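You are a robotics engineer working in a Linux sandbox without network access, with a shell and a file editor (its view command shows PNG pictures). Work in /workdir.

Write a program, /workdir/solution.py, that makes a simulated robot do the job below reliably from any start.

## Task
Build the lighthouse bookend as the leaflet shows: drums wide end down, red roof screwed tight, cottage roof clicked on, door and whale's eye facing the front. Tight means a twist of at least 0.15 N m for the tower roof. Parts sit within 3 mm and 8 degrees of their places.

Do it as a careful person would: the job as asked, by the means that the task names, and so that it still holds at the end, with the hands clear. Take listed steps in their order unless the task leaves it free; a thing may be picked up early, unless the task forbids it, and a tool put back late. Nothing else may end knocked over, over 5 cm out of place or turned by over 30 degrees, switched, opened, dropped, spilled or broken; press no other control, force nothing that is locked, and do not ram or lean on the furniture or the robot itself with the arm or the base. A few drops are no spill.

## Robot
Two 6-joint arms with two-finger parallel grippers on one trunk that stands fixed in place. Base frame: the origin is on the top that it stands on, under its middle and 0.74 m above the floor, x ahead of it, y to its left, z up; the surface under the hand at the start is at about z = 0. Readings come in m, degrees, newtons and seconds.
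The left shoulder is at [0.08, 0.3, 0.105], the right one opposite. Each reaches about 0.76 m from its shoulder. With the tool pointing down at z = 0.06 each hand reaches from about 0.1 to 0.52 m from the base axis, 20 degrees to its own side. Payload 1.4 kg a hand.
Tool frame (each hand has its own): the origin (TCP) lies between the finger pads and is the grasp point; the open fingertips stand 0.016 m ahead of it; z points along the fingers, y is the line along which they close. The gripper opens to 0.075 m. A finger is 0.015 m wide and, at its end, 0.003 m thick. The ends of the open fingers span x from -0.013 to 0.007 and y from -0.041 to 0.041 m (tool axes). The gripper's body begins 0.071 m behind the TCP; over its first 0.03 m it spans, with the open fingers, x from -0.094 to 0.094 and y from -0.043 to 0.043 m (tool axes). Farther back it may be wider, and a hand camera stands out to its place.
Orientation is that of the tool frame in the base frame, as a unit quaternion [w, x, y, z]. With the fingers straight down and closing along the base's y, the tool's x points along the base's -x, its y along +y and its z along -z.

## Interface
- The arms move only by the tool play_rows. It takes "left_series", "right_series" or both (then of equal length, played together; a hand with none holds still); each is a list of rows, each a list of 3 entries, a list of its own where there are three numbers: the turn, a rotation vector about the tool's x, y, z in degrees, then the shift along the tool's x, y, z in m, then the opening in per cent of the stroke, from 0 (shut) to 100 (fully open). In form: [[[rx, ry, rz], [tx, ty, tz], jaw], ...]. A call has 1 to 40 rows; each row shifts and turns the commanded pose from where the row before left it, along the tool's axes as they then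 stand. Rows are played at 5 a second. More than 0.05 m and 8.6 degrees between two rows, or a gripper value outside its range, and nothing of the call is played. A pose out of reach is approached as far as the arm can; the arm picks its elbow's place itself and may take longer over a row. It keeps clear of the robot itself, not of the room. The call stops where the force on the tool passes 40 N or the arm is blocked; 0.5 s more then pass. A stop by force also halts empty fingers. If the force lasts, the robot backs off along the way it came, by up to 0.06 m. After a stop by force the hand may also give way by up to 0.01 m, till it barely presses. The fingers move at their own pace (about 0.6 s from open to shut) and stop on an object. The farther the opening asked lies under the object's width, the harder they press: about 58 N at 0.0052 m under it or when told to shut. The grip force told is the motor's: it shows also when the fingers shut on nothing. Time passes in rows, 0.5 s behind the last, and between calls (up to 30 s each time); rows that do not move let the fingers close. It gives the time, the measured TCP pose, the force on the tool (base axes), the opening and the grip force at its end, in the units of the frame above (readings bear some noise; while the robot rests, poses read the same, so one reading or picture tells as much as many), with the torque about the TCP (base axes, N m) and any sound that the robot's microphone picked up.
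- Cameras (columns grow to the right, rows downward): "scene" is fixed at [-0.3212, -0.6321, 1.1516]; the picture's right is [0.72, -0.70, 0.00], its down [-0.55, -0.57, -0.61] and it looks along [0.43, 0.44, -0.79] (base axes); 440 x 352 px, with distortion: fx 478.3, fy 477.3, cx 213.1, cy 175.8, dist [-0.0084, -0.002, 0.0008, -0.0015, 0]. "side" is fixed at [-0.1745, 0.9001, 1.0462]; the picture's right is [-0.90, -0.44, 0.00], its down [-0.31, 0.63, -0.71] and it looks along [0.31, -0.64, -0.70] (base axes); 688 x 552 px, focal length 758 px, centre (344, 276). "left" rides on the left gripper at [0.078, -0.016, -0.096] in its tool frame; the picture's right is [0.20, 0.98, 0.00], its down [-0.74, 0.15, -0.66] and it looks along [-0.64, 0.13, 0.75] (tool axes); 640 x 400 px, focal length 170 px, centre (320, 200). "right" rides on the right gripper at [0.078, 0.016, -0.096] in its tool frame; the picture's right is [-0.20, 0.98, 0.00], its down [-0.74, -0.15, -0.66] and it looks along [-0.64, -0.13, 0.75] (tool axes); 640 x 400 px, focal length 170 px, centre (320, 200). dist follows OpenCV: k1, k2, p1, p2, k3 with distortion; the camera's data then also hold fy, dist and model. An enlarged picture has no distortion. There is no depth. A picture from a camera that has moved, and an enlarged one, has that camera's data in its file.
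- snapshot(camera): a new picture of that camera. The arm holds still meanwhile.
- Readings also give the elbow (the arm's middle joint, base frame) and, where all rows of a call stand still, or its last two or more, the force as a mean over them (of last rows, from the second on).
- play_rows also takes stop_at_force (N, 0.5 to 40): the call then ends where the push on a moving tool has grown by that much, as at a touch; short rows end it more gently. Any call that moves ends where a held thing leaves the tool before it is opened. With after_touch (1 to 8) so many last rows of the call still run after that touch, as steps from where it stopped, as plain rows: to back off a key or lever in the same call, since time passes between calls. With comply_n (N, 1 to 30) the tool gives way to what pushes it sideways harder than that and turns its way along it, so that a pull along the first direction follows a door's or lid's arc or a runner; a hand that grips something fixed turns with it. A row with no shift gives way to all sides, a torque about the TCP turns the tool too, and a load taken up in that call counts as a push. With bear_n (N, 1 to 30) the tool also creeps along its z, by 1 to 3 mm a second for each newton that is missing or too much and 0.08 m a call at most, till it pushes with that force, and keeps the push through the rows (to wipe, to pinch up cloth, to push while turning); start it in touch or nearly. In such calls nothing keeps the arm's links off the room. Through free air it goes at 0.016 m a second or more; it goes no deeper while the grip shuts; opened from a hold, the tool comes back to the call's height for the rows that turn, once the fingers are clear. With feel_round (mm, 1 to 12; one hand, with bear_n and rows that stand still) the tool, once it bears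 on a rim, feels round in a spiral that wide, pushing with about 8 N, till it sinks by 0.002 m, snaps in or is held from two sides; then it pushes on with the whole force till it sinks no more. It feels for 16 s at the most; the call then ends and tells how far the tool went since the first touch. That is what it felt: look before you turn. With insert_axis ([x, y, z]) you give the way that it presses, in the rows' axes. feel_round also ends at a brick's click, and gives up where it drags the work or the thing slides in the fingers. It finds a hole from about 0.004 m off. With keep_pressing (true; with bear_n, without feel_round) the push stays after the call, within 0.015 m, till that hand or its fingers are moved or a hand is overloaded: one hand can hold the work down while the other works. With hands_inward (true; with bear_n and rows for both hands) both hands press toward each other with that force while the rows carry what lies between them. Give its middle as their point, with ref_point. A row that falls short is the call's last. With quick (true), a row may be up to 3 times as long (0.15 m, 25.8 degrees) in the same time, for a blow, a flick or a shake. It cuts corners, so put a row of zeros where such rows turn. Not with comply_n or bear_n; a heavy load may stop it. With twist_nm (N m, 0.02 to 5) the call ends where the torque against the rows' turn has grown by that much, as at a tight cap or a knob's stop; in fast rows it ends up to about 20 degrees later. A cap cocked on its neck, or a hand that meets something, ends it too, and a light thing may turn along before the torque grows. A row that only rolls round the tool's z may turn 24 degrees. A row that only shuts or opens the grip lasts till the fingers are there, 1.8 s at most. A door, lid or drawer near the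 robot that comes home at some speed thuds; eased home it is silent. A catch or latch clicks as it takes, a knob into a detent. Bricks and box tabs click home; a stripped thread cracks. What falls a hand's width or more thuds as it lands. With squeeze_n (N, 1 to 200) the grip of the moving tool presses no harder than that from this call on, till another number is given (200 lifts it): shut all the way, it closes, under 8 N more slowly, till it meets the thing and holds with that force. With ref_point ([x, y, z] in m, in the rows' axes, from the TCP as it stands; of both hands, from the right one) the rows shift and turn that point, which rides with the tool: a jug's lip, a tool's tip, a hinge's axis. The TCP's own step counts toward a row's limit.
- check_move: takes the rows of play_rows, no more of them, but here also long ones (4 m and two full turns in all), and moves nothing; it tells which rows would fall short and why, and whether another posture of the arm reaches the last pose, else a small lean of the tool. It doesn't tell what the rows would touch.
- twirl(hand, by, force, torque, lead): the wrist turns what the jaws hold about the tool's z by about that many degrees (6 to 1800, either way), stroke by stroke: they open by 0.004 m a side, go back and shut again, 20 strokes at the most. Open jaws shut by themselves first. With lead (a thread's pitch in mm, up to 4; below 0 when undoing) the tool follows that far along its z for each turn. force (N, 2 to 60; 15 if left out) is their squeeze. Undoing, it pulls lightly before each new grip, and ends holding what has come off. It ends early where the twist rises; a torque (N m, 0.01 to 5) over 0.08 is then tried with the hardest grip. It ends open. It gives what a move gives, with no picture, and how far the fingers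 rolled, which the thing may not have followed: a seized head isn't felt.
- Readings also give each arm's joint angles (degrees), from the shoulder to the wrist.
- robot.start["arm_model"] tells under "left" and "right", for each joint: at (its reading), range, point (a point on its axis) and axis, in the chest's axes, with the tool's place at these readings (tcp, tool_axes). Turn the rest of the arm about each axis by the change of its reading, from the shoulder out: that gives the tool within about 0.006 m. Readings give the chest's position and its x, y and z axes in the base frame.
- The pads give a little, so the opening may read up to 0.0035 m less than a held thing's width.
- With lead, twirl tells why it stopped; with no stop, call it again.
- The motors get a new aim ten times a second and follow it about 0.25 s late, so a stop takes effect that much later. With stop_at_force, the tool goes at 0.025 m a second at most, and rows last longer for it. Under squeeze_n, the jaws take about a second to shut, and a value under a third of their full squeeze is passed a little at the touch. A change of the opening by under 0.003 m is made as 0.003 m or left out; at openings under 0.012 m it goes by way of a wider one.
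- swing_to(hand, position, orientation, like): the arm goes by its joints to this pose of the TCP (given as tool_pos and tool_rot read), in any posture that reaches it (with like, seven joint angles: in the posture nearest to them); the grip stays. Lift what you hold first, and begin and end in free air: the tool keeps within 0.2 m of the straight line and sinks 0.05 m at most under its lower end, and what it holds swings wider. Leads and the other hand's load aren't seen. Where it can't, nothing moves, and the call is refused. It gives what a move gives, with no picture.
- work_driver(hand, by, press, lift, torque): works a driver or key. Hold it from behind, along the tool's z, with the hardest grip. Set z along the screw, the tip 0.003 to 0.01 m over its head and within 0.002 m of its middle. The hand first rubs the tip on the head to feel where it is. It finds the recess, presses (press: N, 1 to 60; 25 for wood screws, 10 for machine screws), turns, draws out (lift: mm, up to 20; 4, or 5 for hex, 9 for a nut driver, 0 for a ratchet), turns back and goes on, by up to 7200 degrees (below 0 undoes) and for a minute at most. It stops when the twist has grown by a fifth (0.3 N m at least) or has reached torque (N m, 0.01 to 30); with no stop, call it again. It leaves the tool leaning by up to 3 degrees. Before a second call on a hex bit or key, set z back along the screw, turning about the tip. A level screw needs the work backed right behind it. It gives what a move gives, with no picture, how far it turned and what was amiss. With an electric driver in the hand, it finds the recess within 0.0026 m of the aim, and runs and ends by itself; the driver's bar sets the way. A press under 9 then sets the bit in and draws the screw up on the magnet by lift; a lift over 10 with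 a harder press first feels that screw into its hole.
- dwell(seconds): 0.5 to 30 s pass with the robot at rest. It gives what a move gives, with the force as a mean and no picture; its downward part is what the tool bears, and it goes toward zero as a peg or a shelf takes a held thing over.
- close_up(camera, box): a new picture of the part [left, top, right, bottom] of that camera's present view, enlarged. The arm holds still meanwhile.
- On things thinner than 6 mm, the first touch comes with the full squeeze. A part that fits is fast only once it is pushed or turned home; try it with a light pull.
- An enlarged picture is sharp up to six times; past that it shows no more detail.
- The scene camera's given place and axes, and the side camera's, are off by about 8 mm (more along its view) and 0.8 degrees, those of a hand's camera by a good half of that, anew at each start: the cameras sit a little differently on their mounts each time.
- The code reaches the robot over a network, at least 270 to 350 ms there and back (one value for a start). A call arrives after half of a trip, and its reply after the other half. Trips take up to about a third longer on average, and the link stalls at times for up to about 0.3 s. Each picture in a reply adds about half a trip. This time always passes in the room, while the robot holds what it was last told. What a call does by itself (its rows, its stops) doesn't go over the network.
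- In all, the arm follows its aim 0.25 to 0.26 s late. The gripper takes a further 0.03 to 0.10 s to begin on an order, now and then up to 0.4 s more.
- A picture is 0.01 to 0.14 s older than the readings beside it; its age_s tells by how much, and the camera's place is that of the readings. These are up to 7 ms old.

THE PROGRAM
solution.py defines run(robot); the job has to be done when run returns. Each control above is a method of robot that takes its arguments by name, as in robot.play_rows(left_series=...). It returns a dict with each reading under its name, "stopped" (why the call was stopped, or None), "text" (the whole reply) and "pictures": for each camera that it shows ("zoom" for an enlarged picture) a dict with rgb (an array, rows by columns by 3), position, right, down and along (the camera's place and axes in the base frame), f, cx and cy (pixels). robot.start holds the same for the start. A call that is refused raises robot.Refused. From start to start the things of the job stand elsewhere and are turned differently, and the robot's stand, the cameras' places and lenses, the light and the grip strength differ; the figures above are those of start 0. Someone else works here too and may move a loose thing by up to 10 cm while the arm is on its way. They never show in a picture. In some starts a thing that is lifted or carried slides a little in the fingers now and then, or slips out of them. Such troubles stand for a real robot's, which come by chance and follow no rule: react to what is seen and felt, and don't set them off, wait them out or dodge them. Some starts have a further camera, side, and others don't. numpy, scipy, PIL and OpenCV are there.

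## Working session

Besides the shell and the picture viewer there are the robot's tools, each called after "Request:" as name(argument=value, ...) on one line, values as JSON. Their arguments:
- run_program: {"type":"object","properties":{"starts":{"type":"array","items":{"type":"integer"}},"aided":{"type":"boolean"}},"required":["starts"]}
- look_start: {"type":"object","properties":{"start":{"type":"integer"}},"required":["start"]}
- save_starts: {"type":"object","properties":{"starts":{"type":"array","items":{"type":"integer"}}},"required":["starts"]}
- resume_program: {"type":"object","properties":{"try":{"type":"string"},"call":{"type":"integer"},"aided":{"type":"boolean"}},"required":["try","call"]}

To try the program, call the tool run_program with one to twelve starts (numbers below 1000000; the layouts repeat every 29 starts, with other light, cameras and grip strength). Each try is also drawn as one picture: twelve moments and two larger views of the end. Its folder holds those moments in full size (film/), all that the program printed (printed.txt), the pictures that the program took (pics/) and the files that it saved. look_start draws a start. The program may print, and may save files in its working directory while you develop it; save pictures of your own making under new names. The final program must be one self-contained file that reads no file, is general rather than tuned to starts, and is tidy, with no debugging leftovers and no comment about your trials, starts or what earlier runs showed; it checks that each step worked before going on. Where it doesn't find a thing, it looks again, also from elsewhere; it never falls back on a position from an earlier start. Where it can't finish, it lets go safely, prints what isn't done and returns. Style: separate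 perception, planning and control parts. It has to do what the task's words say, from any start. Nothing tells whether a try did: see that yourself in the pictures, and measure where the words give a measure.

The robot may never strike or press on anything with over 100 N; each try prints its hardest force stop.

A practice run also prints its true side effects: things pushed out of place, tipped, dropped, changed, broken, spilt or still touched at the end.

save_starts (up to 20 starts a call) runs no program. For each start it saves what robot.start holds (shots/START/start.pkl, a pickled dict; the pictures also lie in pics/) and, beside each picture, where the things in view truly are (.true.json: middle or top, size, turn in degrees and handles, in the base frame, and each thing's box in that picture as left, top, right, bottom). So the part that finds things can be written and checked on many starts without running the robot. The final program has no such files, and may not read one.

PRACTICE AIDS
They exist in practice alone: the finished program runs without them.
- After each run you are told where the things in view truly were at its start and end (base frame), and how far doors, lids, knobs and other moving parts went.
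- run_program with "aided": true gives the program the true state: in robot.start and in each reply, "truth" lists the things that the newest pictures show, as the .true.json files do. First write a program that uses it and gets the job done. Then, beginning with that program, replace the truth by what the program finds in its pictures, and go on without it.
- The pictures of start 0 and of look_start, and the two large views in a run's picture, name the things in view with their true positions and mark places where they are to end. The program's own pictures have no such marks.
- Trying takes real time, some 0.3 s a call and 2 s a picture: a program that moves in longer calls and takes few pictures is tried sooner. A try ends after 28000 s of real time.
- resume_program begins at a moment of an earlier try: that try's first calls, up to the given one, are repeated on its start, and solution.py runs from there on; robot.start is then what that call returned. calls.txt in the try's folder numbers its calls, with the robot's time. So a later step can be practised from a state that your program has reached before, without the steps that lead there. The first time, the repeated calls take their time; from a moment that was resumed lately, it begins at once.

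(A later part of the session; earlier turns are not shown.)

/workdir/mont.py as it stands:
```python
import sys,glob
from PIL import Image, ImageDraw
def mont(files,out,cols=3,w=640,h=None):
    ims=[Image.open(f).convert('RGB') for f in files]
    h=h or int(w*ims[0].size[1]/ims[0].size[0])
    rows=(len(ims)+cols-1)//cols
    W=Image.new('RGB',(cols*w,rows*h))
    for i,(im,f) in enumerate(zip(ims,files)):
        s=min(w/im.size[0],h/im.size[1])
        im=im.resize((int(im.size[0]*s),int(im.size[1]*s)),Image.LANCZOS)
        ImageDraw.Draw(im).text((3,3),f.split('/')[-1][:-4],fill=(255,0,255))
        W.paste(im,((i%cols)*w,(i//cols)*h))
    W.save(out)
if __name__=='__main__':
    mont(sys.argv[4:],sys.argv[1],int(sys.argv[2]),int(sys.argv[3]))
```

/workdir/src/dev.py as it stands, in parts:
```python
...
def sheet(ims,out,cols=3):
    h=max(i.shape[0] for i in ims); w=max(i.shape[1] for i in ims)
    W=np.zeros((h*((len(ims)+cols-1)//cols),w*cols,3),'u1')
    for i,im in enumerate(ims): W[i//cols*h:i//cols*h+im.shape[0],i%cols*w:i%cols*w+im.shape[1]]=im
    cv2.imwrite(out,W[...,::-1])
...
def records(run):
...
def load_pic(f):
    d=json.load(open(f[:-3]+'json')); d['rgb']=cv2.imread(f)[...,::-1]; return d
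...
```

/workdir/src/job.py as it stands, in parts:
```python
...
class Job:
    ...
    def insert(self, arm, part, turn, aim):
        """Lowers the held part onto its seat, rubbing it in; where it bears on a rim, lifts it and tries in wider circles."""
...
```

Request:
run_program(starts=[25,28,5,18], aided=true)

```text
start 25: the program ran to its end; ended at 783 s after 613 calls; force stops 0; side effects: none; picture: runs/043_start25/film.png
truly, at the start (base frame, m): bookend base middle [0.367, 0.269, 0.083], turned 26.0 degrees; rock disc middle [0.161, 0.493, 0.007], turned -45.0 degrees; large red drum middle [0.341, 0.622, 0.018], turned 155.0 degrees; large white drum middle [0.37, 0.516, 0.018], turned 134.0 degrees; small red drum middle [0.355, 0.445, 0.016], turned -90.0 degrees; small white drum middle [0.265, 0.615, 0.016], turned -90.0 degrees; gallery disc middle [0.253, 0.438, 0.012], turned -30.0 degrees; lantern drum middle [0.445, 0.487, 0.016], turned -90.0 degrees; toy cottage middle [0.235, 0.057, 0.023], turned -105.0 degrees; toy whale middle [0.209, -0.009, 0.025], turned -11.0 degrees; tower roof middle [0.445, 0.573, 0.022], turned -90.0 degrees; cottage roof middle [0.341, 0.028, 0.017], turned -105.0 degrees; tower tray middle [0.355, 0.53, 0.006], turned -90.0 degrees; island tray middle [0.296, -0.022, 0.01], turned -105.0 degrees
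truly, at the end (base frame, m): bookend base middle [0.372, 0.271, 0.083], turned 26.0 degrees; rock disc middle [0.161, 0.493, 0.007], turned -45.0 degrees; large red drum middle [0.341, 0.622, 0.018], turned 155.0 degrees; large white drum middle [0.37, 0.516, 0.018], turned 134.0 degrees; small red drum middle [0.355, 0.445, 0.016], turned -90.0 degrees; small white drum middle [0.265, 0.615, 0.016], turned -90.0 degrees; gallery disc middle [0.253, 0.438, 0.012], turned -30.0 degrees; lantern drum middle [0.445, 0.487, 0.016], turned -90.0 degrees; toy cottage middle [0.235, 0.057, 0.023], turned -105.0 degrees; toy whale middle [0.3, 0.274, 0.043], turned 35.0 degrees; tower roof middle [0.445, 0.573, 0.022], turned -90.0 degrees; cottage roof middle [0.341, 0.028, 0.017], turned -105.0 degrees; tower tray middle [0.355, 0.53, 0.006], turned -90.0 degrees
Setback: the arm did not get through
Setback: the whale cannot be reached
Setback: the whale cannot be reached
Setback: the whale cannot be reached
Setback: the whale cannot be reached
Setback: the whale cannot be reached
Setback: the whale cannot be reached
Setback: the whale cannot be reached
Setback: the whale cannot be reached
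Setback: the whale cannot be reached
Stopped: a step has failed too often
Not done: the whale is not in place; the cottage is not in place; the cottage roof is not in place; the rock disc is not in place; the large red drum is not in place; the large white drum is not in place; the small red drum is not in place; the small white drum is not in place; the gallery disc is not in place; the lantern drum is not in place; the tower roof is not in place; the tower roof is not tight

start 28: the program ran to its end; ended at 706 s after 433 calls; force stops 0; side effects: none; picture: runs/043_start28/film.png
truly, at the start (base frame, m): bookend base middle [0.283, 0.175, 0.083], turned 12.0 degrees; rock disc middle [0.458, 0.158, 0.007], turned 94.0 degrees; large red drum middle [0.312, 0.524, 0.018], turned -83.0 degrees; large white drum middle [0.323, 0.44, 0.018], turned -83.0 degrees; small red drum middle [0.346, 0.361, 0.016], turned 138.0 degrees; small white drum middle [0.222, 0.512, 0.016], turned -83.0 degrees; gallery disc middle [0.271, 0.359, 0.012], turned -32.0 degrees; lantern drum middle [0.398, 0.42, 0.016], turned -67.0 degrees; toy cottage middle [0.208, -0.008, 0.023], turned -99.0 degrees; toy whale middle [0.189, -0.124, 0.027], turned -99.0 degrees; tower roof middle [0.391, 0.486, 0.022], turned 125.0 degrees; cottage roof middle [0.284, -0.007, 0.017], turned -41.0 degrees; tower tray middle [0.323, 0.44, 0.006], turned -83.0 degrees; lighthouse bookend leaflet middle [0.624, 0.176, 0.133], turned -90.0 degrees; island tray middle [0.277, -0.08, 0.01], turned -99.0 degrees
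truly, at the end (base frame, m): bookend base middle [0.283, 0.175, 0.083], turned 12.0 degrees; rock disc middle [0.458, 0.158, 0.007], turned 94.0 degrees; large red drum middle [0.312, 0.524, 0.018], turned -83.0 degrees; large white drum middle [0.323, 0.44, 0.018], turned -83.0 degrees; small red drum middle [0.346, 0.361, 0.016], turned 138.0 degrees; small white drum middle [0.222, 0.512, 0.016], turned -83.0 degrees; gallery disc middle [0.271, 0.359, 0.012], turned -32.0 degrees; lantern drum middle [0.398, 0.42, 0.016], turned -67.0 degrees; toy cottage middle [0.208, -0.008, 0.023], turned -99.0 degrees; toy whale middle [0.222, 0.047, 0.016], turned 169.0 degrees; tower roof middle [0.391, 0.486, 0.022], turned 125.0 degrees; cottage roof middle [0.284, -0.008, 0.017], turned -41.0 degrees; tower tray middle [0.323, 0.44, 0.006], turned -83.0 degrees; island tray middle [0.277, -0.08, 0.01], turned -99.0 degrees
Setback: the arm did not get through
Setback: the whale cannot be reached
Setback: the whale cannot be reached
Setback: the whale cannot be reached
Setback: the whale is no longer under the hand
Setback: no hand gets over the whale
Setback: the fingers did not close on the whale as they should
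Setback: the whale is no longer under the hand
Setback: the whale is no longer under the hand
Setback: the whale is no longer under the hand
Stopped: a step has failed too often
Not done: the whale is not in place; the cottage is not in place; the cottage roof is not in place; the rock disc is not in place; the large red drum is not in place; the large white drum is not in place; the small red drum is not in place; the small white drum is not in place; the gallery disc is not in place; the lantern drum is not in place; the tower roof is not in place; the tower roof is not tight

start 5: the program ran to its end; ended at 319 s after 217 calls; force stops 0; side effects: none; picture: runs/043_start5/film.png
truly, at the start (base frame, m): bookend base middle [0.255, 0.0, 0.083], turned 10.0 degrees; rock disc middle [0.289, -0.136, 0.007], turned 12.0 degrees; large red drum middle [0.338, 0.345, 0.018], turned -86.0 degrees; large white drum middle [0.344, 0.26, 0.018], turned -86.0 degrees; small red drum middle [0.359, 0.185, 0.016], turned -68.0 degrees; small white drum middle [0.248, 0.338, 0.016], turned -86.0 degrees; gallery disc middle [0.617, 0.184, 0.006], turned -170.0 degrees; lantern drum middle [0.437, 0.223, 0.016], turned -86.0 degrees; toy cottage middle [0.204, -0.254, 0.023], turned -22.0 degrees; toy whale middle [0.206, -0.384, 0.027], turned -89.0 degrees; tower roof middle [0.431, 0.309, 0.022], turned -86.0 degrees; cottage roof middle [0.318, -0.239, 0.017], turned -134.0 degrees; tower tray middle [0.344, 0.26, 0.006], turned -86.0 degrees; island tray middle [0.285, -0.325, 0.01], turned -89.0 degrees; lighthouse bookend leaflet middle [0.624, -0.097, 0.133], turned -89.0 degrees
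truly, at the end (base frame, m): bookend base middle [0.255, 0.0, 0.083], turned 10.0 degrees; rock disc middle [0.289, -0.136, 0.007], turned 12.0 degrees; large red drum middle [0.338, 0.345, 0.018], turned -86.0 degrees; large white drum middle [0.344, 0.26, 0.018], turned -86.0 degrees; small red drum middle [0.359, 0.185, 0.016], turned -68.0 degrees; small white drum middle [0.248, 0.338, 0.016], turned -86.0 degrees; gallery disc middle [0.617, 0.184, 0.006], turned -170.0 degrees; lantern drum middle [0.437, 0.223, 0.016], turned -86.0 degrees; toy cottage middle [0.204, -0.254, 0.023], turned -22.0 degrees; toy whale middle [0.393, -0.122, 0.006], turned -72.0 degrees; tower roof middle [0.431, 0.309, 0.022], turned -86.0 degrees; cottage roof middle [0.318, -0.239, 0.017], turned -134.0 degrees; island tray middle [0.285, -0.325, 0.01], turned -89.0 degrees; tower tray middle [0.344, 0.26, 0.006], turned -86.0 degrees
Setback: the arm did not get through
Setback: the whale is not seen in the fingers
Setback: the whale is not seen in the fingers
Setback: the whale is not seen in the fingers
Setback: the fingers did not close on the whale as they should
Setback: the whale is not seen in the fingers
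Setback: the whale is not seen in the fingers
Setback: the whale is not seen in the fingers
Stopped: a step has failed too often
Not done: the whale is not in place; the cottage is not in place; the cottage roof is not in place; the rock disc is not in place; the large red drum is not in place; the large white drum is not in place; the small red drum is not in place; the small white drum is not in place; the gallery disc is not in place; the lantern drum is not in place; the tower roof is not in place; the tower roof is not tight

start 18: the program ran to its end; ended at 504 s after 360 calls; force stops 0; side effects: none; picture: runs/043_start18/film.png
truly, at the start (base frame, m): bookend base middle [0.359, 0.275, 0.083], turned -169.0 degrees; rock disc middle [0.393, 0.715, 0.007], turned -43.0 degrees; large red drum middle [0.291, 0.625, 0.018], turned 81.0 degrees; large white drum middle [0.276, 0.522, 0.018], turned -87.0 degrees; small red drum middle [0.281, 0.437, 0.016], turned -87.0 degrees; small white drum middle [0.182, 0.603, 0.016], turned -87.0 degrees; gallery disc middle [0.481, 0.54, 0.006], turned 8.0 degrees; lantern drum middle [0.368, 0.484, 0.016], turned -87.0 degrees; toy cottage middle [0.229, 0.068, 0.023], turned -80.0 degrees; toy whale middle [0.176, -0.057, 0.027], turned -108.0 degrees; tower roof middle [0.364, 0.57, 0.022], turned -87.0 degrees; cottage roof middle [0.328, 0.016, 0.017], turned 165.0 degrees; tower tray middle [0.276, 0.522, 0.006], turned -87.0 degrees; island tray middle [0.27, -0.026, 0.01], turned -108.0 degrees
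truly, at the end (base frame, m): bookend base middle [0.359, 0.275, 0.083], turned -169.0 degrees; rock disc middle [0.393, 0.715, 0.007], turned -43.0 degrees; large red drum middle [0.291, 0.625, 0.018], turned 81.0 degrees; large white drum middle [0.276, 0.522, 0.018], turned -87.0 degrees; small red drum middle [0.281, 0.437, 0.016], turned -87.0 degrees; small white drum middle [0.182, 0.603, 0.016], turned -87.0 degrees; gallery disc middle [0.481, 0.54, 0.006], turned 8.0 degrees; lantern drum middle [0.368, 0.484, 0.016], turned -87.0 degrees; toy cottage middle [0.229, 0.068, 0.023], turned -80.0 degrees; toy whale middle [0.271, -0.064, 0.012], turned -164.0 degrees; tower roof middle [0.364, 0.57, 0.022], turned -87.0 degrees; cottage roof middle [0.328, 0.017, 0.017], turned 164.0 degrees; tower tray middle [0.276, 0.522, 0.006], turned -87.0 degrees
Setback: the arm did not get through
Setback: the whale is not seen in the fingers
Setback: the whale is not seen in the fingers
Setback: the whale is not seen in the fingers
Setback: the fingers did not close on the whale as they should
Setback: the arm did not get through
Setback: the whale is not seen in the fingers
Stopped: a step has failed too often
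Not done: the whale is not in place; the cottage is not in place; the cottage roof is not in place; the rock disc is not in place; the large red drum is not in place; the large white drum is not in place; the small red drum is not in place; the small white drum is not in place; the gallery disc is not in place; the lantern drum is not in place; the tower roof is not in place; the tower roof is not tight
```

```bash
cd /workdir; W=120 ./lg 043_start5 80 150 | grep -vE "survey|SEAT" | sed 's/true.*//' | head -24; python mont.py /tmp/m.png 3 426 $(ls runs/043_start5/d*near_whale* | tail -1) $(ls runs/043_start5/d*look_whale* | tail -2) $(ls runs/043_start28/d*look_whale* | tail -2) $(ls runs/043_start25/d*look_whale* | tail -3 | head -1)
```

```text
 83 129.3 look whale 0 0.91 True [-0.3 -0.7 0.0 deg | -23.6 -9.2 3.6 mm] 
 87 132.7 look whale 0 0.87 True [-0.3 -0.2 0.0 deg | 0.1 -0.3 0.2 mm] 
 90 138.3 at part 1.02 [-0.1 0.2 -0.0 deg | 0.8 0.2 -0.5 mm] [-0.7 -0.2 0.2]
 91 140.5 gripped 11.30 30.00 [0.3 0.4 0.2 deg | 1.0 -0.3 0.9 mm]
 94 142.8 near whale 0.91 0.87 [-0.1 -0.0 -0.1 deg | 0.2 -0.5 0.2 mm]
 94 142.8 PUT 2.07
 96 148.6 stop HARNESS SLIP []
 96 148.6 SETBACK the arm did not get through
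 96 148.6 LOST whale 0.00 
 97 150.2 HUNT whale [ 0.25 -0.3 0. ]
 104 155.2 forms whale 0.22 [0.23 0.9 0.21]
 105 155.2 near whale 0.30 0.82 [-14.9 17.8 0.4 deg | 6.7 4.1 16.6 mm]
 105 155.2 PICK whale 1 right 15 6 1.15
 112 163.3 forms whale 0.18 [0.15 0.91 0.16]
 112 163.3 look whale 1 0.92 True [0.6 0.4 -0.3 deg | 0.9 -0.9 -0.2 mm] 
 119 169.3 forms whale 0.15 [0.16 0.88 0.13]
 119 169.3 look whale 1 0.88 True [0.4 0.2 -0.1 deg | -0.1 0.3 -0.5 mm] 
 122 177.3 at part 1.15 [-0.1 -0.0 -0.4 deg | -0.2 0.1 1.1 mm] [2.6 0.3 0.7]
 123 179.2 gripped 47.50 29.70 [-0.1 -0.0 -0.3 deg | -0.4 -0.1 1.5 mm]
 126 181.5 near whale 0.31 0.91 [22.7 0.1 0.3 deg | 1.0 0.3 1.2 mm]
 126 181.5 SETBACK the whale is not seen in the fingers
 127 185.3 MEET 0.30 Grasp(hand='left', lean=np.float64(0.17453292519943295), step=12) [87.0 124.3 87.3 deg | 460.0 0.0 
 131 191.7 near whale 0.27 0.90 [4.3 -0.1 0.0 deg | 0.1 -7.0 -0.3 mm]
 131 191.7 SETBACK the whale is not seen in the fingers
```

View /tmp/m.png

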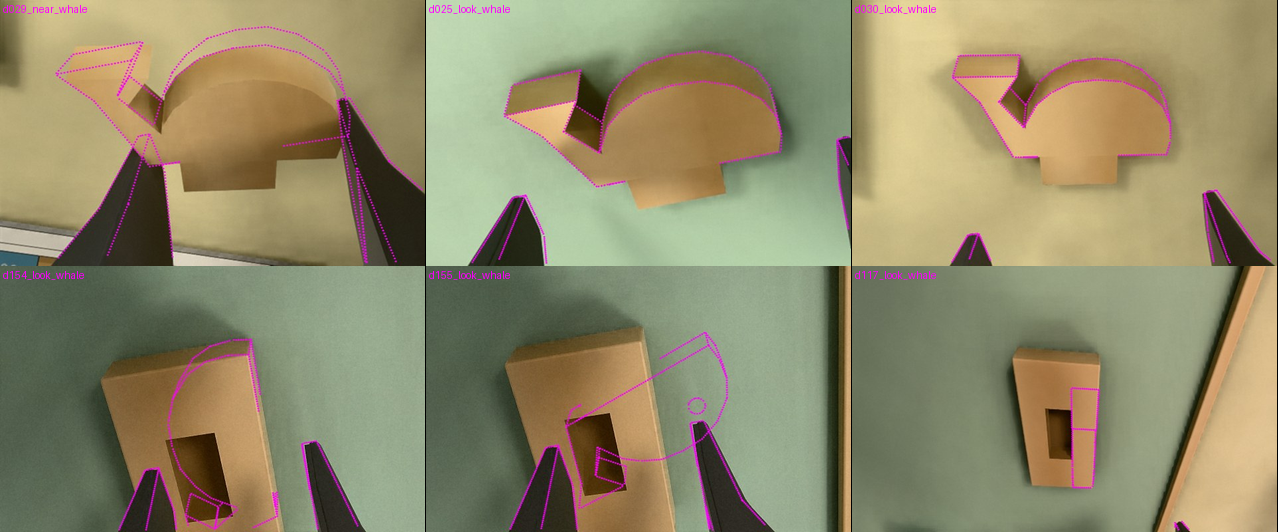

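```bash
cd /workdir && W=110 ./lg 043_start25 95 215 | grep -vE "survey|SEAT|near" | sed 's/true.*//' | head -24; W=110 ./lg 043_start28 95 300 | grep -E "forms|look|PICK" | sed 's/true.*//' | head -16; ls runs/043_start25/film | tr '\n' ' '; cat vw.py | head -20
```

```text
 97 117.6 PUT 1.56
 99 124.9 stop HARNESS SLIP []
 99 124.9 SETBACK the arm did not get through
 99 124.9 LOST whale 0.00 
 100 126.5 HUNT whale [0.26 0.26 0. ]
 107 129.4 forms whale 0.35 [0.29 0.18 0.12]
 110 129.4 forms whale 0.34 [0.38 0.27 0.19]
 113 129.4 forms whale 0.25 [0.13 0.37 0.34]
 121 143.5 forms whale 0.45 [0.23 0.23 0.15]
 124 143.5 forms whale 0.42 [0.27 0.3 0.23]
 127 143.5 forms whale 0.39 [0.31 0.29 0.22]
 135 158.1 forms whale 0.25 [0.1 0.06 0. ]
 138 158.1 forms whale 0.29 [0.21 0.21 0. ]
 141 158.1 forms whale 0.26 [0.2 0. 0. ]
 148 174.9 forms whale 0.24 [0.2 0.24 0.1 ]
 151 174.9 forms whale 0.18 [0.96 0.74 0.64]
 152 174.9 SETBACK the whale cannot be reached
 152 174.9 HUNT whale [0.27 0.23 0.02]
 159 192.2 forms whale 0.34 [0. 0. 0.]
 162 192.2 forms whale 0.29 [0.02 0.15 0.19]
 165 192.2 forms whale 0.28 [0.06 0.03 0.16]
 173 205.0 forms whale 0.41 [0.33 0.25 0.21]
 176 205.0 forms whale 0.34 [0.22 0.32 0.2 ]
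 179 205.0 forms whale 0.28 [0.41 0.33 0.1 ]
 95 119.3 forms whale 0.26 [0.32 0.26 0.19]
 102 131.8 forms whale 0.29 [0.39 0.32 0.22]
 105 131.8 forms whale 0.33 [0.42 0.29 0.16]
 108 131.8 forms whale 0.19 [0.26 0.34 0.49]
 118 165.9 forms whale 0.18 [0.45 0.21 0.45]
 121 165.9 forms whale 0.22 [0.32 0.4 0.49]
 124 165.9 forms whale 0.26 [0.24 0.25 0.21]
 132 189.8 forms whale 0.17 [0.55 0.43 0.28]
 135 189.8 forms whale 0.17 [0.75 0.62 0.81]
 145 215.6 forms whale 0.34 [0.28 0.32 0.22]
 148 215.6 forms whale 0.30 [0.52 0.53 0.02]
 151 215.6 forms whale 0.44 [0.09 0.16 0.12]
 158 233.7 forms whale 0.25 [0.6 0.32 0.21]
 159 233.7 PICK whale 0 right 10 0 4.39
 172 257.2 forms whale 0.19 [0.23 0.23 0.11]
 172 257.2 look whale 0 0.37 True [1.4 -0.1 -0.6 deg | -30.1 22.6 6.6 mm] 
00_0s.png 01_39s.png 02_70s.png 03_112s.png 04_139s.png 05_198s.png 06_246s.png 07_346s.png 08_430s.png 09_600s.png 10_701s.png 11_783s.png """vw.py RUN:call .. -> /tmp/m.png wide views with the model drawn in"""
import sys; sys.path.insert(0,'src')
from dev import *
ims=[]
for a in sys.argv[1:]:
    run,c=a.split(':'); z=c.endswith('z'); r=[x for x in records(run) if x['call']<=int(c.rstrip('z'))][-1]; v,sc=load_view(r)
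    if z: ims.append(cv2.resize(load_pic(r['files'][-1])['rgb'],(640,400))); continue
    ims.append(draw(v.wide,[(p.shape,inv(v.camera)@T) for p,T in sc.poses.items()],1)); T=v.camera@v.tool
    print(a,r['call'],v.hand,'tool',T[:3,3].round(3),'q',np.degrees(ik(v.hand,T)).round(0))
sheet(ims,'/tmp/m.png',2)
```

```bash
cd /workdir && python vw.py 043_start25:151z 043_start28:135z >/dev/null
```

```text
(no output)
```

View /tmp/m.png

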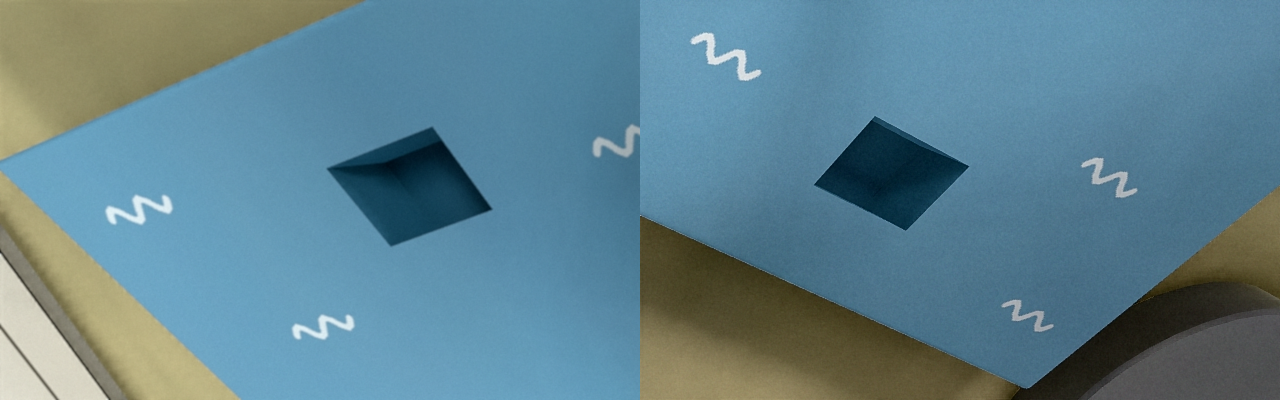

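```bash
cd /workdir && cat > /tmp/t5.py <<'EOF'
import sys; sys.path.insert(0,'/workdir/src')
from dev import *
ims=[]
for run,c,k in (('043_start25',113,0),('043_start25',151,-2),('043_start28',108,0),('043_start28',135,-2)):
    r=[x for x in records(run) if x['call']<=c][-1]; ims.append(cv2.resize(load_pic(r['files'][k])['rgb'],(640,400)))
sheet(ims,'/tmp/m.png',2)
EOF
python /tmp/t5.py
```

```text
(no output)
```

View /tmp/m.png

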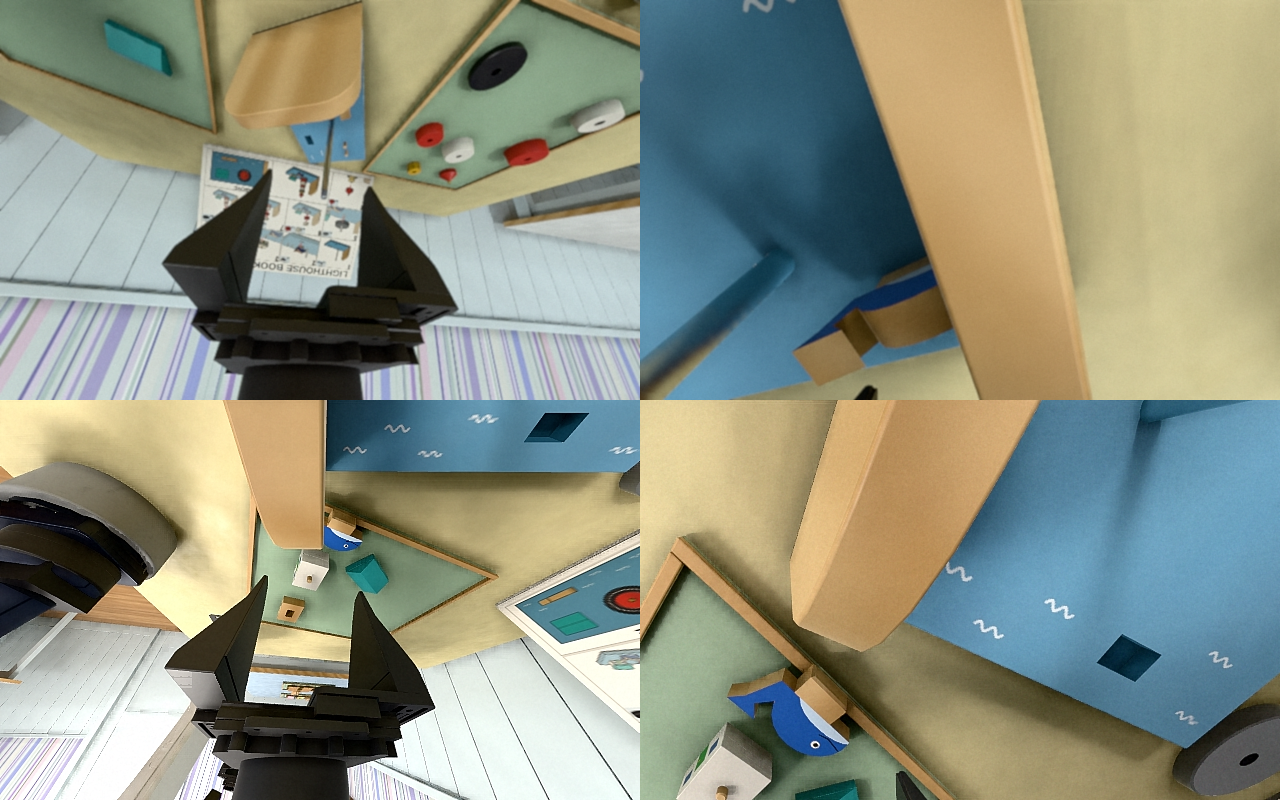

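```bash
cd /workdir && ls && wc -l src/*.py
```

```text
build.py
cal_arm.py
cal_arm2.py
cal_base.py
cal_base2.py
cal_base3.py
cal_base4.py
cal_fing.py
cal_parts.py
cal_whale.py
ed.py
final.py
h_drop.py
h_ins.py
h_slip.py
label.py
lg
mk_cal.py
mk_held.py
mont.py
pics
runs
shots
sm
solution.py
src
st.py
start0
stub.py
t_b.py
t_b2.py
t_b3.py
t_cal.py
t_cal2.py
t_cal3.py
t_forms.py
t_ground.py
t_h2.py
t_held.py
t_plan.py
t_sag.py
t_sag2.py
t_sag3.py
t_survey.py
t_whale.py
tmp
vw.py
   195 src/arm.py
    35 src/arm0.py
    85 src/calib.py
    96 src/dev.py
   540 src/job.py
   153 src/kin.py
    39 src/log.py
   417 src/plan.py
    12 src/resume.py
   424 src/scene.py
   149 src/shapes.py
   104 src/solid.py
   300 src/vis.py
  2549 total
```

```bash
cd /workdir && cat src/shapes.py src/solid.py
```

```text
from solid import *

MM = 0.001
FRONT = np.array([0.0, -1.0, 0.0])

# The base's own frame: x along it with the upright at -x, the front at -y, the origin under its middle.
DECK, ROD_TOP = 0.024, 0.166
ROD, SLOT, PEGS = np.array([-0.022, 0.018]), np.array([0.040, -0.038]), np.array([0.066, 0.026])
TRAY_FLOOR = 0.006


def base_shape(rod=True):
    arc = [(side * (30 + 30 * np.cos(a)), 100.4 + 30 * np.sin(a)) for side in (-1, 1) for a in np.linspace(0, np.pi / 2, 7)]
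    return Shape([
        box((-0.0965, 0.112), (-0.06, 0.06), (0.0064, DECK), 'sea'),
        box((-0.1116, 0.1116), (-0.0596, 0.0596), (0.0018, 0.0064), 'plain'),
        slab(np.array(arc + [(-60, 6.4), (60, 6.4)]) * MM, 0, (-0.112, -0.0965), 'wood'),
        *[lathe([(0.004, DECK), (0.004, ROD_TOP - 0.003), (0.002, ROD_TOP - 0.0005)], 'plain', ROD, 20)] * rod,
        box(SLOT[0] + [-0.0122, 0.0122], SLOT[1] + [-0.0062, 0.0062], (DECK, DECK + 5e-5), 'plain', decal=UP),
        *[lathe([(0.003, DECK), (0.003, DECK + 0.0113)], 'wood', PEGS + [dx, 0], 20) for dx in (-0.012, 0.012)]])


def ring_shape(material, foot, top, height, bevel=0.0006):
    profile = [(foot - bevel, 0), (foot, bevel), (top, height - bevel), (top - bevel, height)]
    return Shape([lathe(profile, material, sides=40),
                  lathe([(0.0043, -5e-5), (0.0043, height + 5e-5)], 'plain', sides=20, decal=UP)])


def tower_roof_shape():
    return Shape([lathe([(0.0165, 0), (0.0166, 0.0104)], 'red', sides=40),
                  lathe([(0.0166, 0.0104), (0.0021, 0.0255)], 'red', sides=40),
                  lathe([(0.0033, 0.0255), (0.0033, 0.0275), (0.002, 0.0307), (0.0005, 0.0316)], 'plain', sides=16)])


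def cottage_shape():
    wall = (-0.01605, -0.016)
    return Shape([box((-0.022, 0.022), (-0.016, 0.016), (0, 0.0258), 'white'),
                  lathe([(0.003, 0.0258), (0.003, 0.0323)], 'wood', sides=20),
                  box((-0.005, 0.005), wall, (0.0004, 0.0188), 'green', decal=FRONT),
                  *[box((side * 0.009, side * 0.0171), wall, (0.0107, 0.0198), 'navy', decal=FRONT) for side in (-1, 1)]])


def cottage_roof_shape():
    return Shape([box((-0.025, 0.025), (-0.0191, 0.0191), (0, 0.0085), 'teal'),
                  slab([(-0.0191, 0.0085), (0.0191, 0.0085), (0, 0.0218)], 0, (-0.025, 0.025), 'teal')])


def whale_shape():
    """Origin under the middle of the tenon, tail towards +x, painted side towards -y."""
    body = [(-27.4, 12), (-28.1, 16.9), (-27.4, 22.8), (-24.8, 28.1), (-19.2, 33.1), (-12.8, 35.9), (-5.9, 36.5), (1, 35.8),
            (6.9, 32.9), (11.1, 29.5), (15.6, 22.3), (16.5, 12)]
    stem = [(12.6, 12), (19.8, 12), (26.9, 30.4), (21.6, 30.4), (15.6, 22.3)]
    fluke = [(21.6, 30.4), (26.9, 30.4), (32.9, 37.8), (15.7, 37.8)]
    belly = [(-27.4, 12), (-27.4, 14.5), (-20, 16.6), (-10, 17.2), (0, 15.8), (8.4, 12)]
    eye = [(-16.3 + 2.45 * np.cos(a), 25.9 + 2.45 * np.sin(a)) for a in np.arange(14) * np.pi / 7]
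    pieces = [np.array(piece) * MM for piece in (body, stem, fluke)]
    return Shape([*[slab(piece, 1, (-0.00605, 0.00605), 'wood') for piece in pieces],
                  *[slab(piece, 1, (-0.00609, -0.00605), 'navy', edges=False) for piece in pieces],
                  slab(np.array(belly) * MM, 1, (-0.00613, -0.00605), 'plain', edges=False),
                  slab(np.array(eye) * MM, 1, (-0.00613, -0.00605), 'plain', decal=FRONT),
                  box((-0.012, 0.012), (-0.006, 0.006), (0, 0.012), 'wood', edges=False)])


@lru_cache(maxsize=None)
def finger_shape(gap_mm):
    """Both fingers in the tool frame. A section is z, x from, x to, the inner face's offset and the thickness."""
    sections = np.array([(16, -0.4, 5.7, 0.4, 2.4), (14.8, -5.8, 6.4, 0, 3.0), (-11.7, -29.1, 6.4, 0.8, 6.7),
                         (-50, -73.4, 6.2, 4.7, 18.8), (-64, -90, 6.2, 5.5, 20)])
    solids = []
    for side in (-1, 1):
        corners = [[(x, side * (gap_mm / 2 + inner + t), z) for x in (x0, x1) for t in (0, thick)]
                   for z, x0, x1, inner, thick in sections]
        solids += [Solid(np.vstack(corners[a:b]) * MM, 'black', edges=a < 3) for a, b in ((0, 3), (2, 4), (3, 5))]
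    return Shape(solids)


class Part:
    """A piece of the kit. Its frame has z up and its origin under its middle.

    seat: its origin on the finished base; turns: how many ways round it fits (0 for any);
    widths: across and along it, where it may be pinched; tips: the height of the fingertips on it.
    Its `forms` are the ways it may rest, upright or fallen. Each is a Part, with the `whole` upright one at its `frame`.
    """

    def __init__(self, name, shape, colours, seat, turns, widths, tips):
        self.name, self.shape, self.colours = name, shape, colours
        self.seat, self.turns, self.widths, self.tips = pose(None, seat), turns, widths, tips
        self.height = shape.points[:, 2].max()
        self.radius = np.hypot(*shape.points[:, :2].T).max()
        self.middle = np.array([0, 0, self.height / 2])
        self.whole, self.frame, self.forms = self, np.eye(4), [self]

    def may_tip(self, axis, angles, pinch, width, solids=None):
        """Adds the forms that are tipped by these angles (degrees) about x or y, to be pinched along that axis at a point."""
        for angle in angles:
            R = (rot_x if axis == 'x' else rot_y)(np.radians(angle))
            frame = pose(R, -at_height(R[:2] @ pinch, (self.shape.points @ R[2]).min()))
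            shape = Shape([solid.placed(frame) for solid in solids or self.shape.solids])
            widths, tips = [0.0, width] if axis == 'x' else [width, 0.0], max(0.002, apply(frame, pinch)[2] - 0.005)
            form = Part(self.name, shape, self.colours, [0, 0, 0], int(angle != 180), widths, tips)
            form.whole, form.frame = self, frame
            self.forms.append(form)

    def width(self, heading):
        """The width between the fingers of a hand with this heading, or 0 where it can't be pinched so."""
        quarters = heading / (np.pi / 2)
        if not self.turns:
            return self.widths[0]
        return self.widths[round(quarters) % 2] if abs(quarters - round(quarters)) < 0.1 else 0.0

    def symmetry(self, steps):
        """The turns that leave it as it is, in so many steps to the circle."""
        return range(0, steps, steps // self.turns if self.turns else 1)


def tower_parts():
    parts, level = [], DECK
    for name, colour, foot, top, height, bevel in [
            ('rock disc', 'grey', 28, 27, 14, 0.9), ('large red drum', 'red', 25, 22.75, 24, 0.6),
            ('large white drum', 'white', 22.75, 20.5, 24, 0.6), ('small red drum', 'red', 20.5, 18.75, 20, 0.6),
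            ('small white drum', 'white', 18.75, 17, 20, 0.6), ('gallery disc', 'black', 23, 23, 11, 0.6),
            ('lantern drum', 'yellow', 13, 13, 20, 0.6)]:
        shape = ring_shape(colour, foot * MM, top * MM, height * MM, bevel * MM)
        parts.append(Part(name, shape, [colour], [*ROD, level], 0, [(foot + top) * MM], max(2.5, height / 2 - 4) * MM))
        lying = 90 + np.degrees(np.arctan2(foot - top, height))
        parts[-1].may_tip('y', [lying] + [180] * (foot > top), parts[-1].middle, (foot + top) * MM)
        level += height * MM
    return parts, Part('tower roof', tower_roof_shape(), ['red'], [*ROD, level], 0, [0.033], 0.002)


BASE = Part('base', base_shape(), ['sea'], [0, 0, 0], 1, None, None)
WHALE = Part('whale', whale_shape(), ['wood', 'navy'], [*SLOT, DECK - 0.012], 1, [0.012, 0.0], 0.018)
WHALE_IN_STAND = Shape([*WHALE.shape.solids, box((-0.03, 0.03), (-0.018, 0.018), (-0.002, 0.012), 'wood')])
COTTAGE = Part('cottage', cottage_shape(), ['white'], [*PEGS, DECK], 1, [0.032, 0.044], 0.009)
COTTAGE_ROOF = Part('cottage roof', cottage_roof_shape(), ['teal'], [*PEGS, DECK + 0.026], 2, [0.038, 0.050], 0.002)
RINGS, TOWER_ROOF = tower_parts()
PARTS = [WHALE, COTTAGE, COTTAGE_ROOF, *RINGS, TOWER_ROOF]
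WHALE.may_tip('x', [90, -90], [-0.002, 0, 0.017], 0.053)
COTTAGE.may_tip('x', [90, 153], [0, 0, 0.011], 0.044, COTTAGE.shape.solids[:2])
COTTAGE.may_tip('y', [90, 161], [0, 0, 0.011], 0.032, COTTAGE.shape.solids[:2])
COTTAGE_ROOF.may_tip('x', [145], [0, 0, 0.007], 0.050)
COTTAGE_ROOF.may_tip('y', [90], [-0.008, 0, 0.003], 0.038)
TOWER_ROOF.may_tip('y', [90, 126], [0, 0, 0.005], 0.033)


@lru_cache(maxsize=None)
def built_shape(seated, rod=True):
    """The base with these parts on it."""
    return Shape(base_shape(rod).solids + [solid.placed(part.seat) for part in seated for solid in part.shape.solids])
from kin import *
import cv2
from copy import copy
from functools import lru_cache
from scipy.spatial import ConvexHull

MATERIALS = ['any', 'table', 'tray', 'wood', 'sea', 'red', 'white', 'grey', 'black', 'yellow', 'teal', 'navy', 'green',
             'plain']
MAT = {name: i for i, name in enumerate(MATERIALS)}


class Solid:
    """A convex body: its bounding planes and the edges between them."""

    def __init__(self, points, material, decal=None, edges=True):
        points = np.asarray(points, float)
        hull = ConvexHull(points)
        self.material = MAT[material]
        self.points = points[hull.vertices]
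        self.centre = (self.points.min(0) + self.points.max(0)) / 2
        self.radius = np.linalg.norm(self.points - self.centre, axis=1).max()
        faces = hull.equations
        self.planes = faces[np.unique(np.round(faces, 5) + 0.0, axis=0, return_index=True)[1]]
        rows = []
        for i, (corners, beside) in enumerate(zip(hull.simplices, hull.neighbors)):
            for k, j in enumerate(beside):
                flatness = faces[i, :3] @ faces[j, :3]
                if j < i or flatness > 0.99999 or not edges:
                    continue
                first, second = faces[i, :3], faces[j, :3]
                if decal is not None:
                    first = second = max(first, second, key=lambda normal: abs(normal @ decal))
                    if abs(first @ decal) < 0.99:
                        continue
                a, b = np.delete(corners, k)
                rows.append([*points[a], *points[b], *first, *second, flatness < 0.85])
        self.edges = np.array(rows).reshape(-1, 13)

    def placed(self, T):
        twin, R, E = copy(self), T[:3, :3], self.edges
        twin.points, twin.centre, twin.planes = apply(T, self.points), apply(T, self.centre), self.planes @ inv(T)
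        twin.edges = np.hstack([apply(T, E[:, :3]), apply(T, E[:, 3:6]), E[:, 6:9] @ R.T, E[:, 9:12] @ R.T, E[:, 12:]])
        return twin

    def hit(self, eye, rays):
        """Distance along each ray at which it enters the body (inf for a miss), and the face met."""
        depth, face = np.full(len(rays), np.inf), np.zeros((len(rays), 3))
        to = self.centre - eye
        near = np.flatnonzero(to @ to - (rays @ to) ** 2 < self.radius ** 2)
        if len(near):
            slope = rays[near] @ self.planes[:, :3].T
            slope[np.abs(slope) < 1e-12] = 1e-12
            t = -(self.planes[:, :3] @ eye + self.planes[:, 3]) / slope
            entries = np.where(slope < 0, t, -np.inf)
            enter, leave = entries.max(1), np.where(slope > 0, t, np.inf).min(1)
            met = (enter < leave) & (enter > 0)
            depth[near[met]] = enter[met]
            face[near[met]] = self.planes[entries.argmax(1)[met], :3]
        return depth, face


def box(x, y, z, material, **kw):
    return Solid([[a, b, c] for a in x for b in y for c in z], material, **kw)


def lathe(profile, material, at=(0, 0), sides=36, **kw):
    turn = np.arange(sides) * 2 * np.pi / sides
    grow = 2 / (1 + np.cos(np.pi / sides))
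    return Solid([[at[0] + grow * r * np.cos(a), at[1] + grow * r * np.sin(a), z] for r, z in profile for a in turn],
                 material, **kw)


def slab(outline, axis, span, material, **kw):
    """A flat outline drawn out along one axis."""
    return Solid([np.insert(np.array(p, float), axis, s) for p in outline for s in span], material, **kw)


class Shape:
    def __init__(self, solids):
        self.solids = solids
        self.edges = np.vstack([s.edges for s in solids])
        self.owner = np.concatenate([np.full(len(s.edges), i) for i, s in enumerate(solids)])
        self.points = np.vstack([s.points for s in solids])

    def cast(self, T, rays, skip=None):
        """Depth, material and face normal met by the camera's rays; T is the shape's pose in the camera."""
        eye, local = inv(T)[:3, 3], rays @ T[:3, :3]
        depth, material, face = np.full(len(rays), np.inf), np.zeros(len(rays), int), np.zeros((len(rays), 3))
        for i, solid in enumerate(self.solids):
            d, n = solid.hit(eye, local)
            if skip is not None:
                d[skip == i] = np.inf
            nearer = d < depth
            depth[nearer], material[nearer], face[nearer] = d[nearer], solid.material, n[nearer]
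        return depth, material, face


def cast_all(things, rays):
    depth, material = np.full(len(rays), np.inf), np.zeros(len(rays), int)
    for shape, T in things:
        d, m, _ = shape.cast(T, rays)
        material[d < depth] = m[d < depth]
        depth = np.minimum(depth, d)
    return depth, material
```

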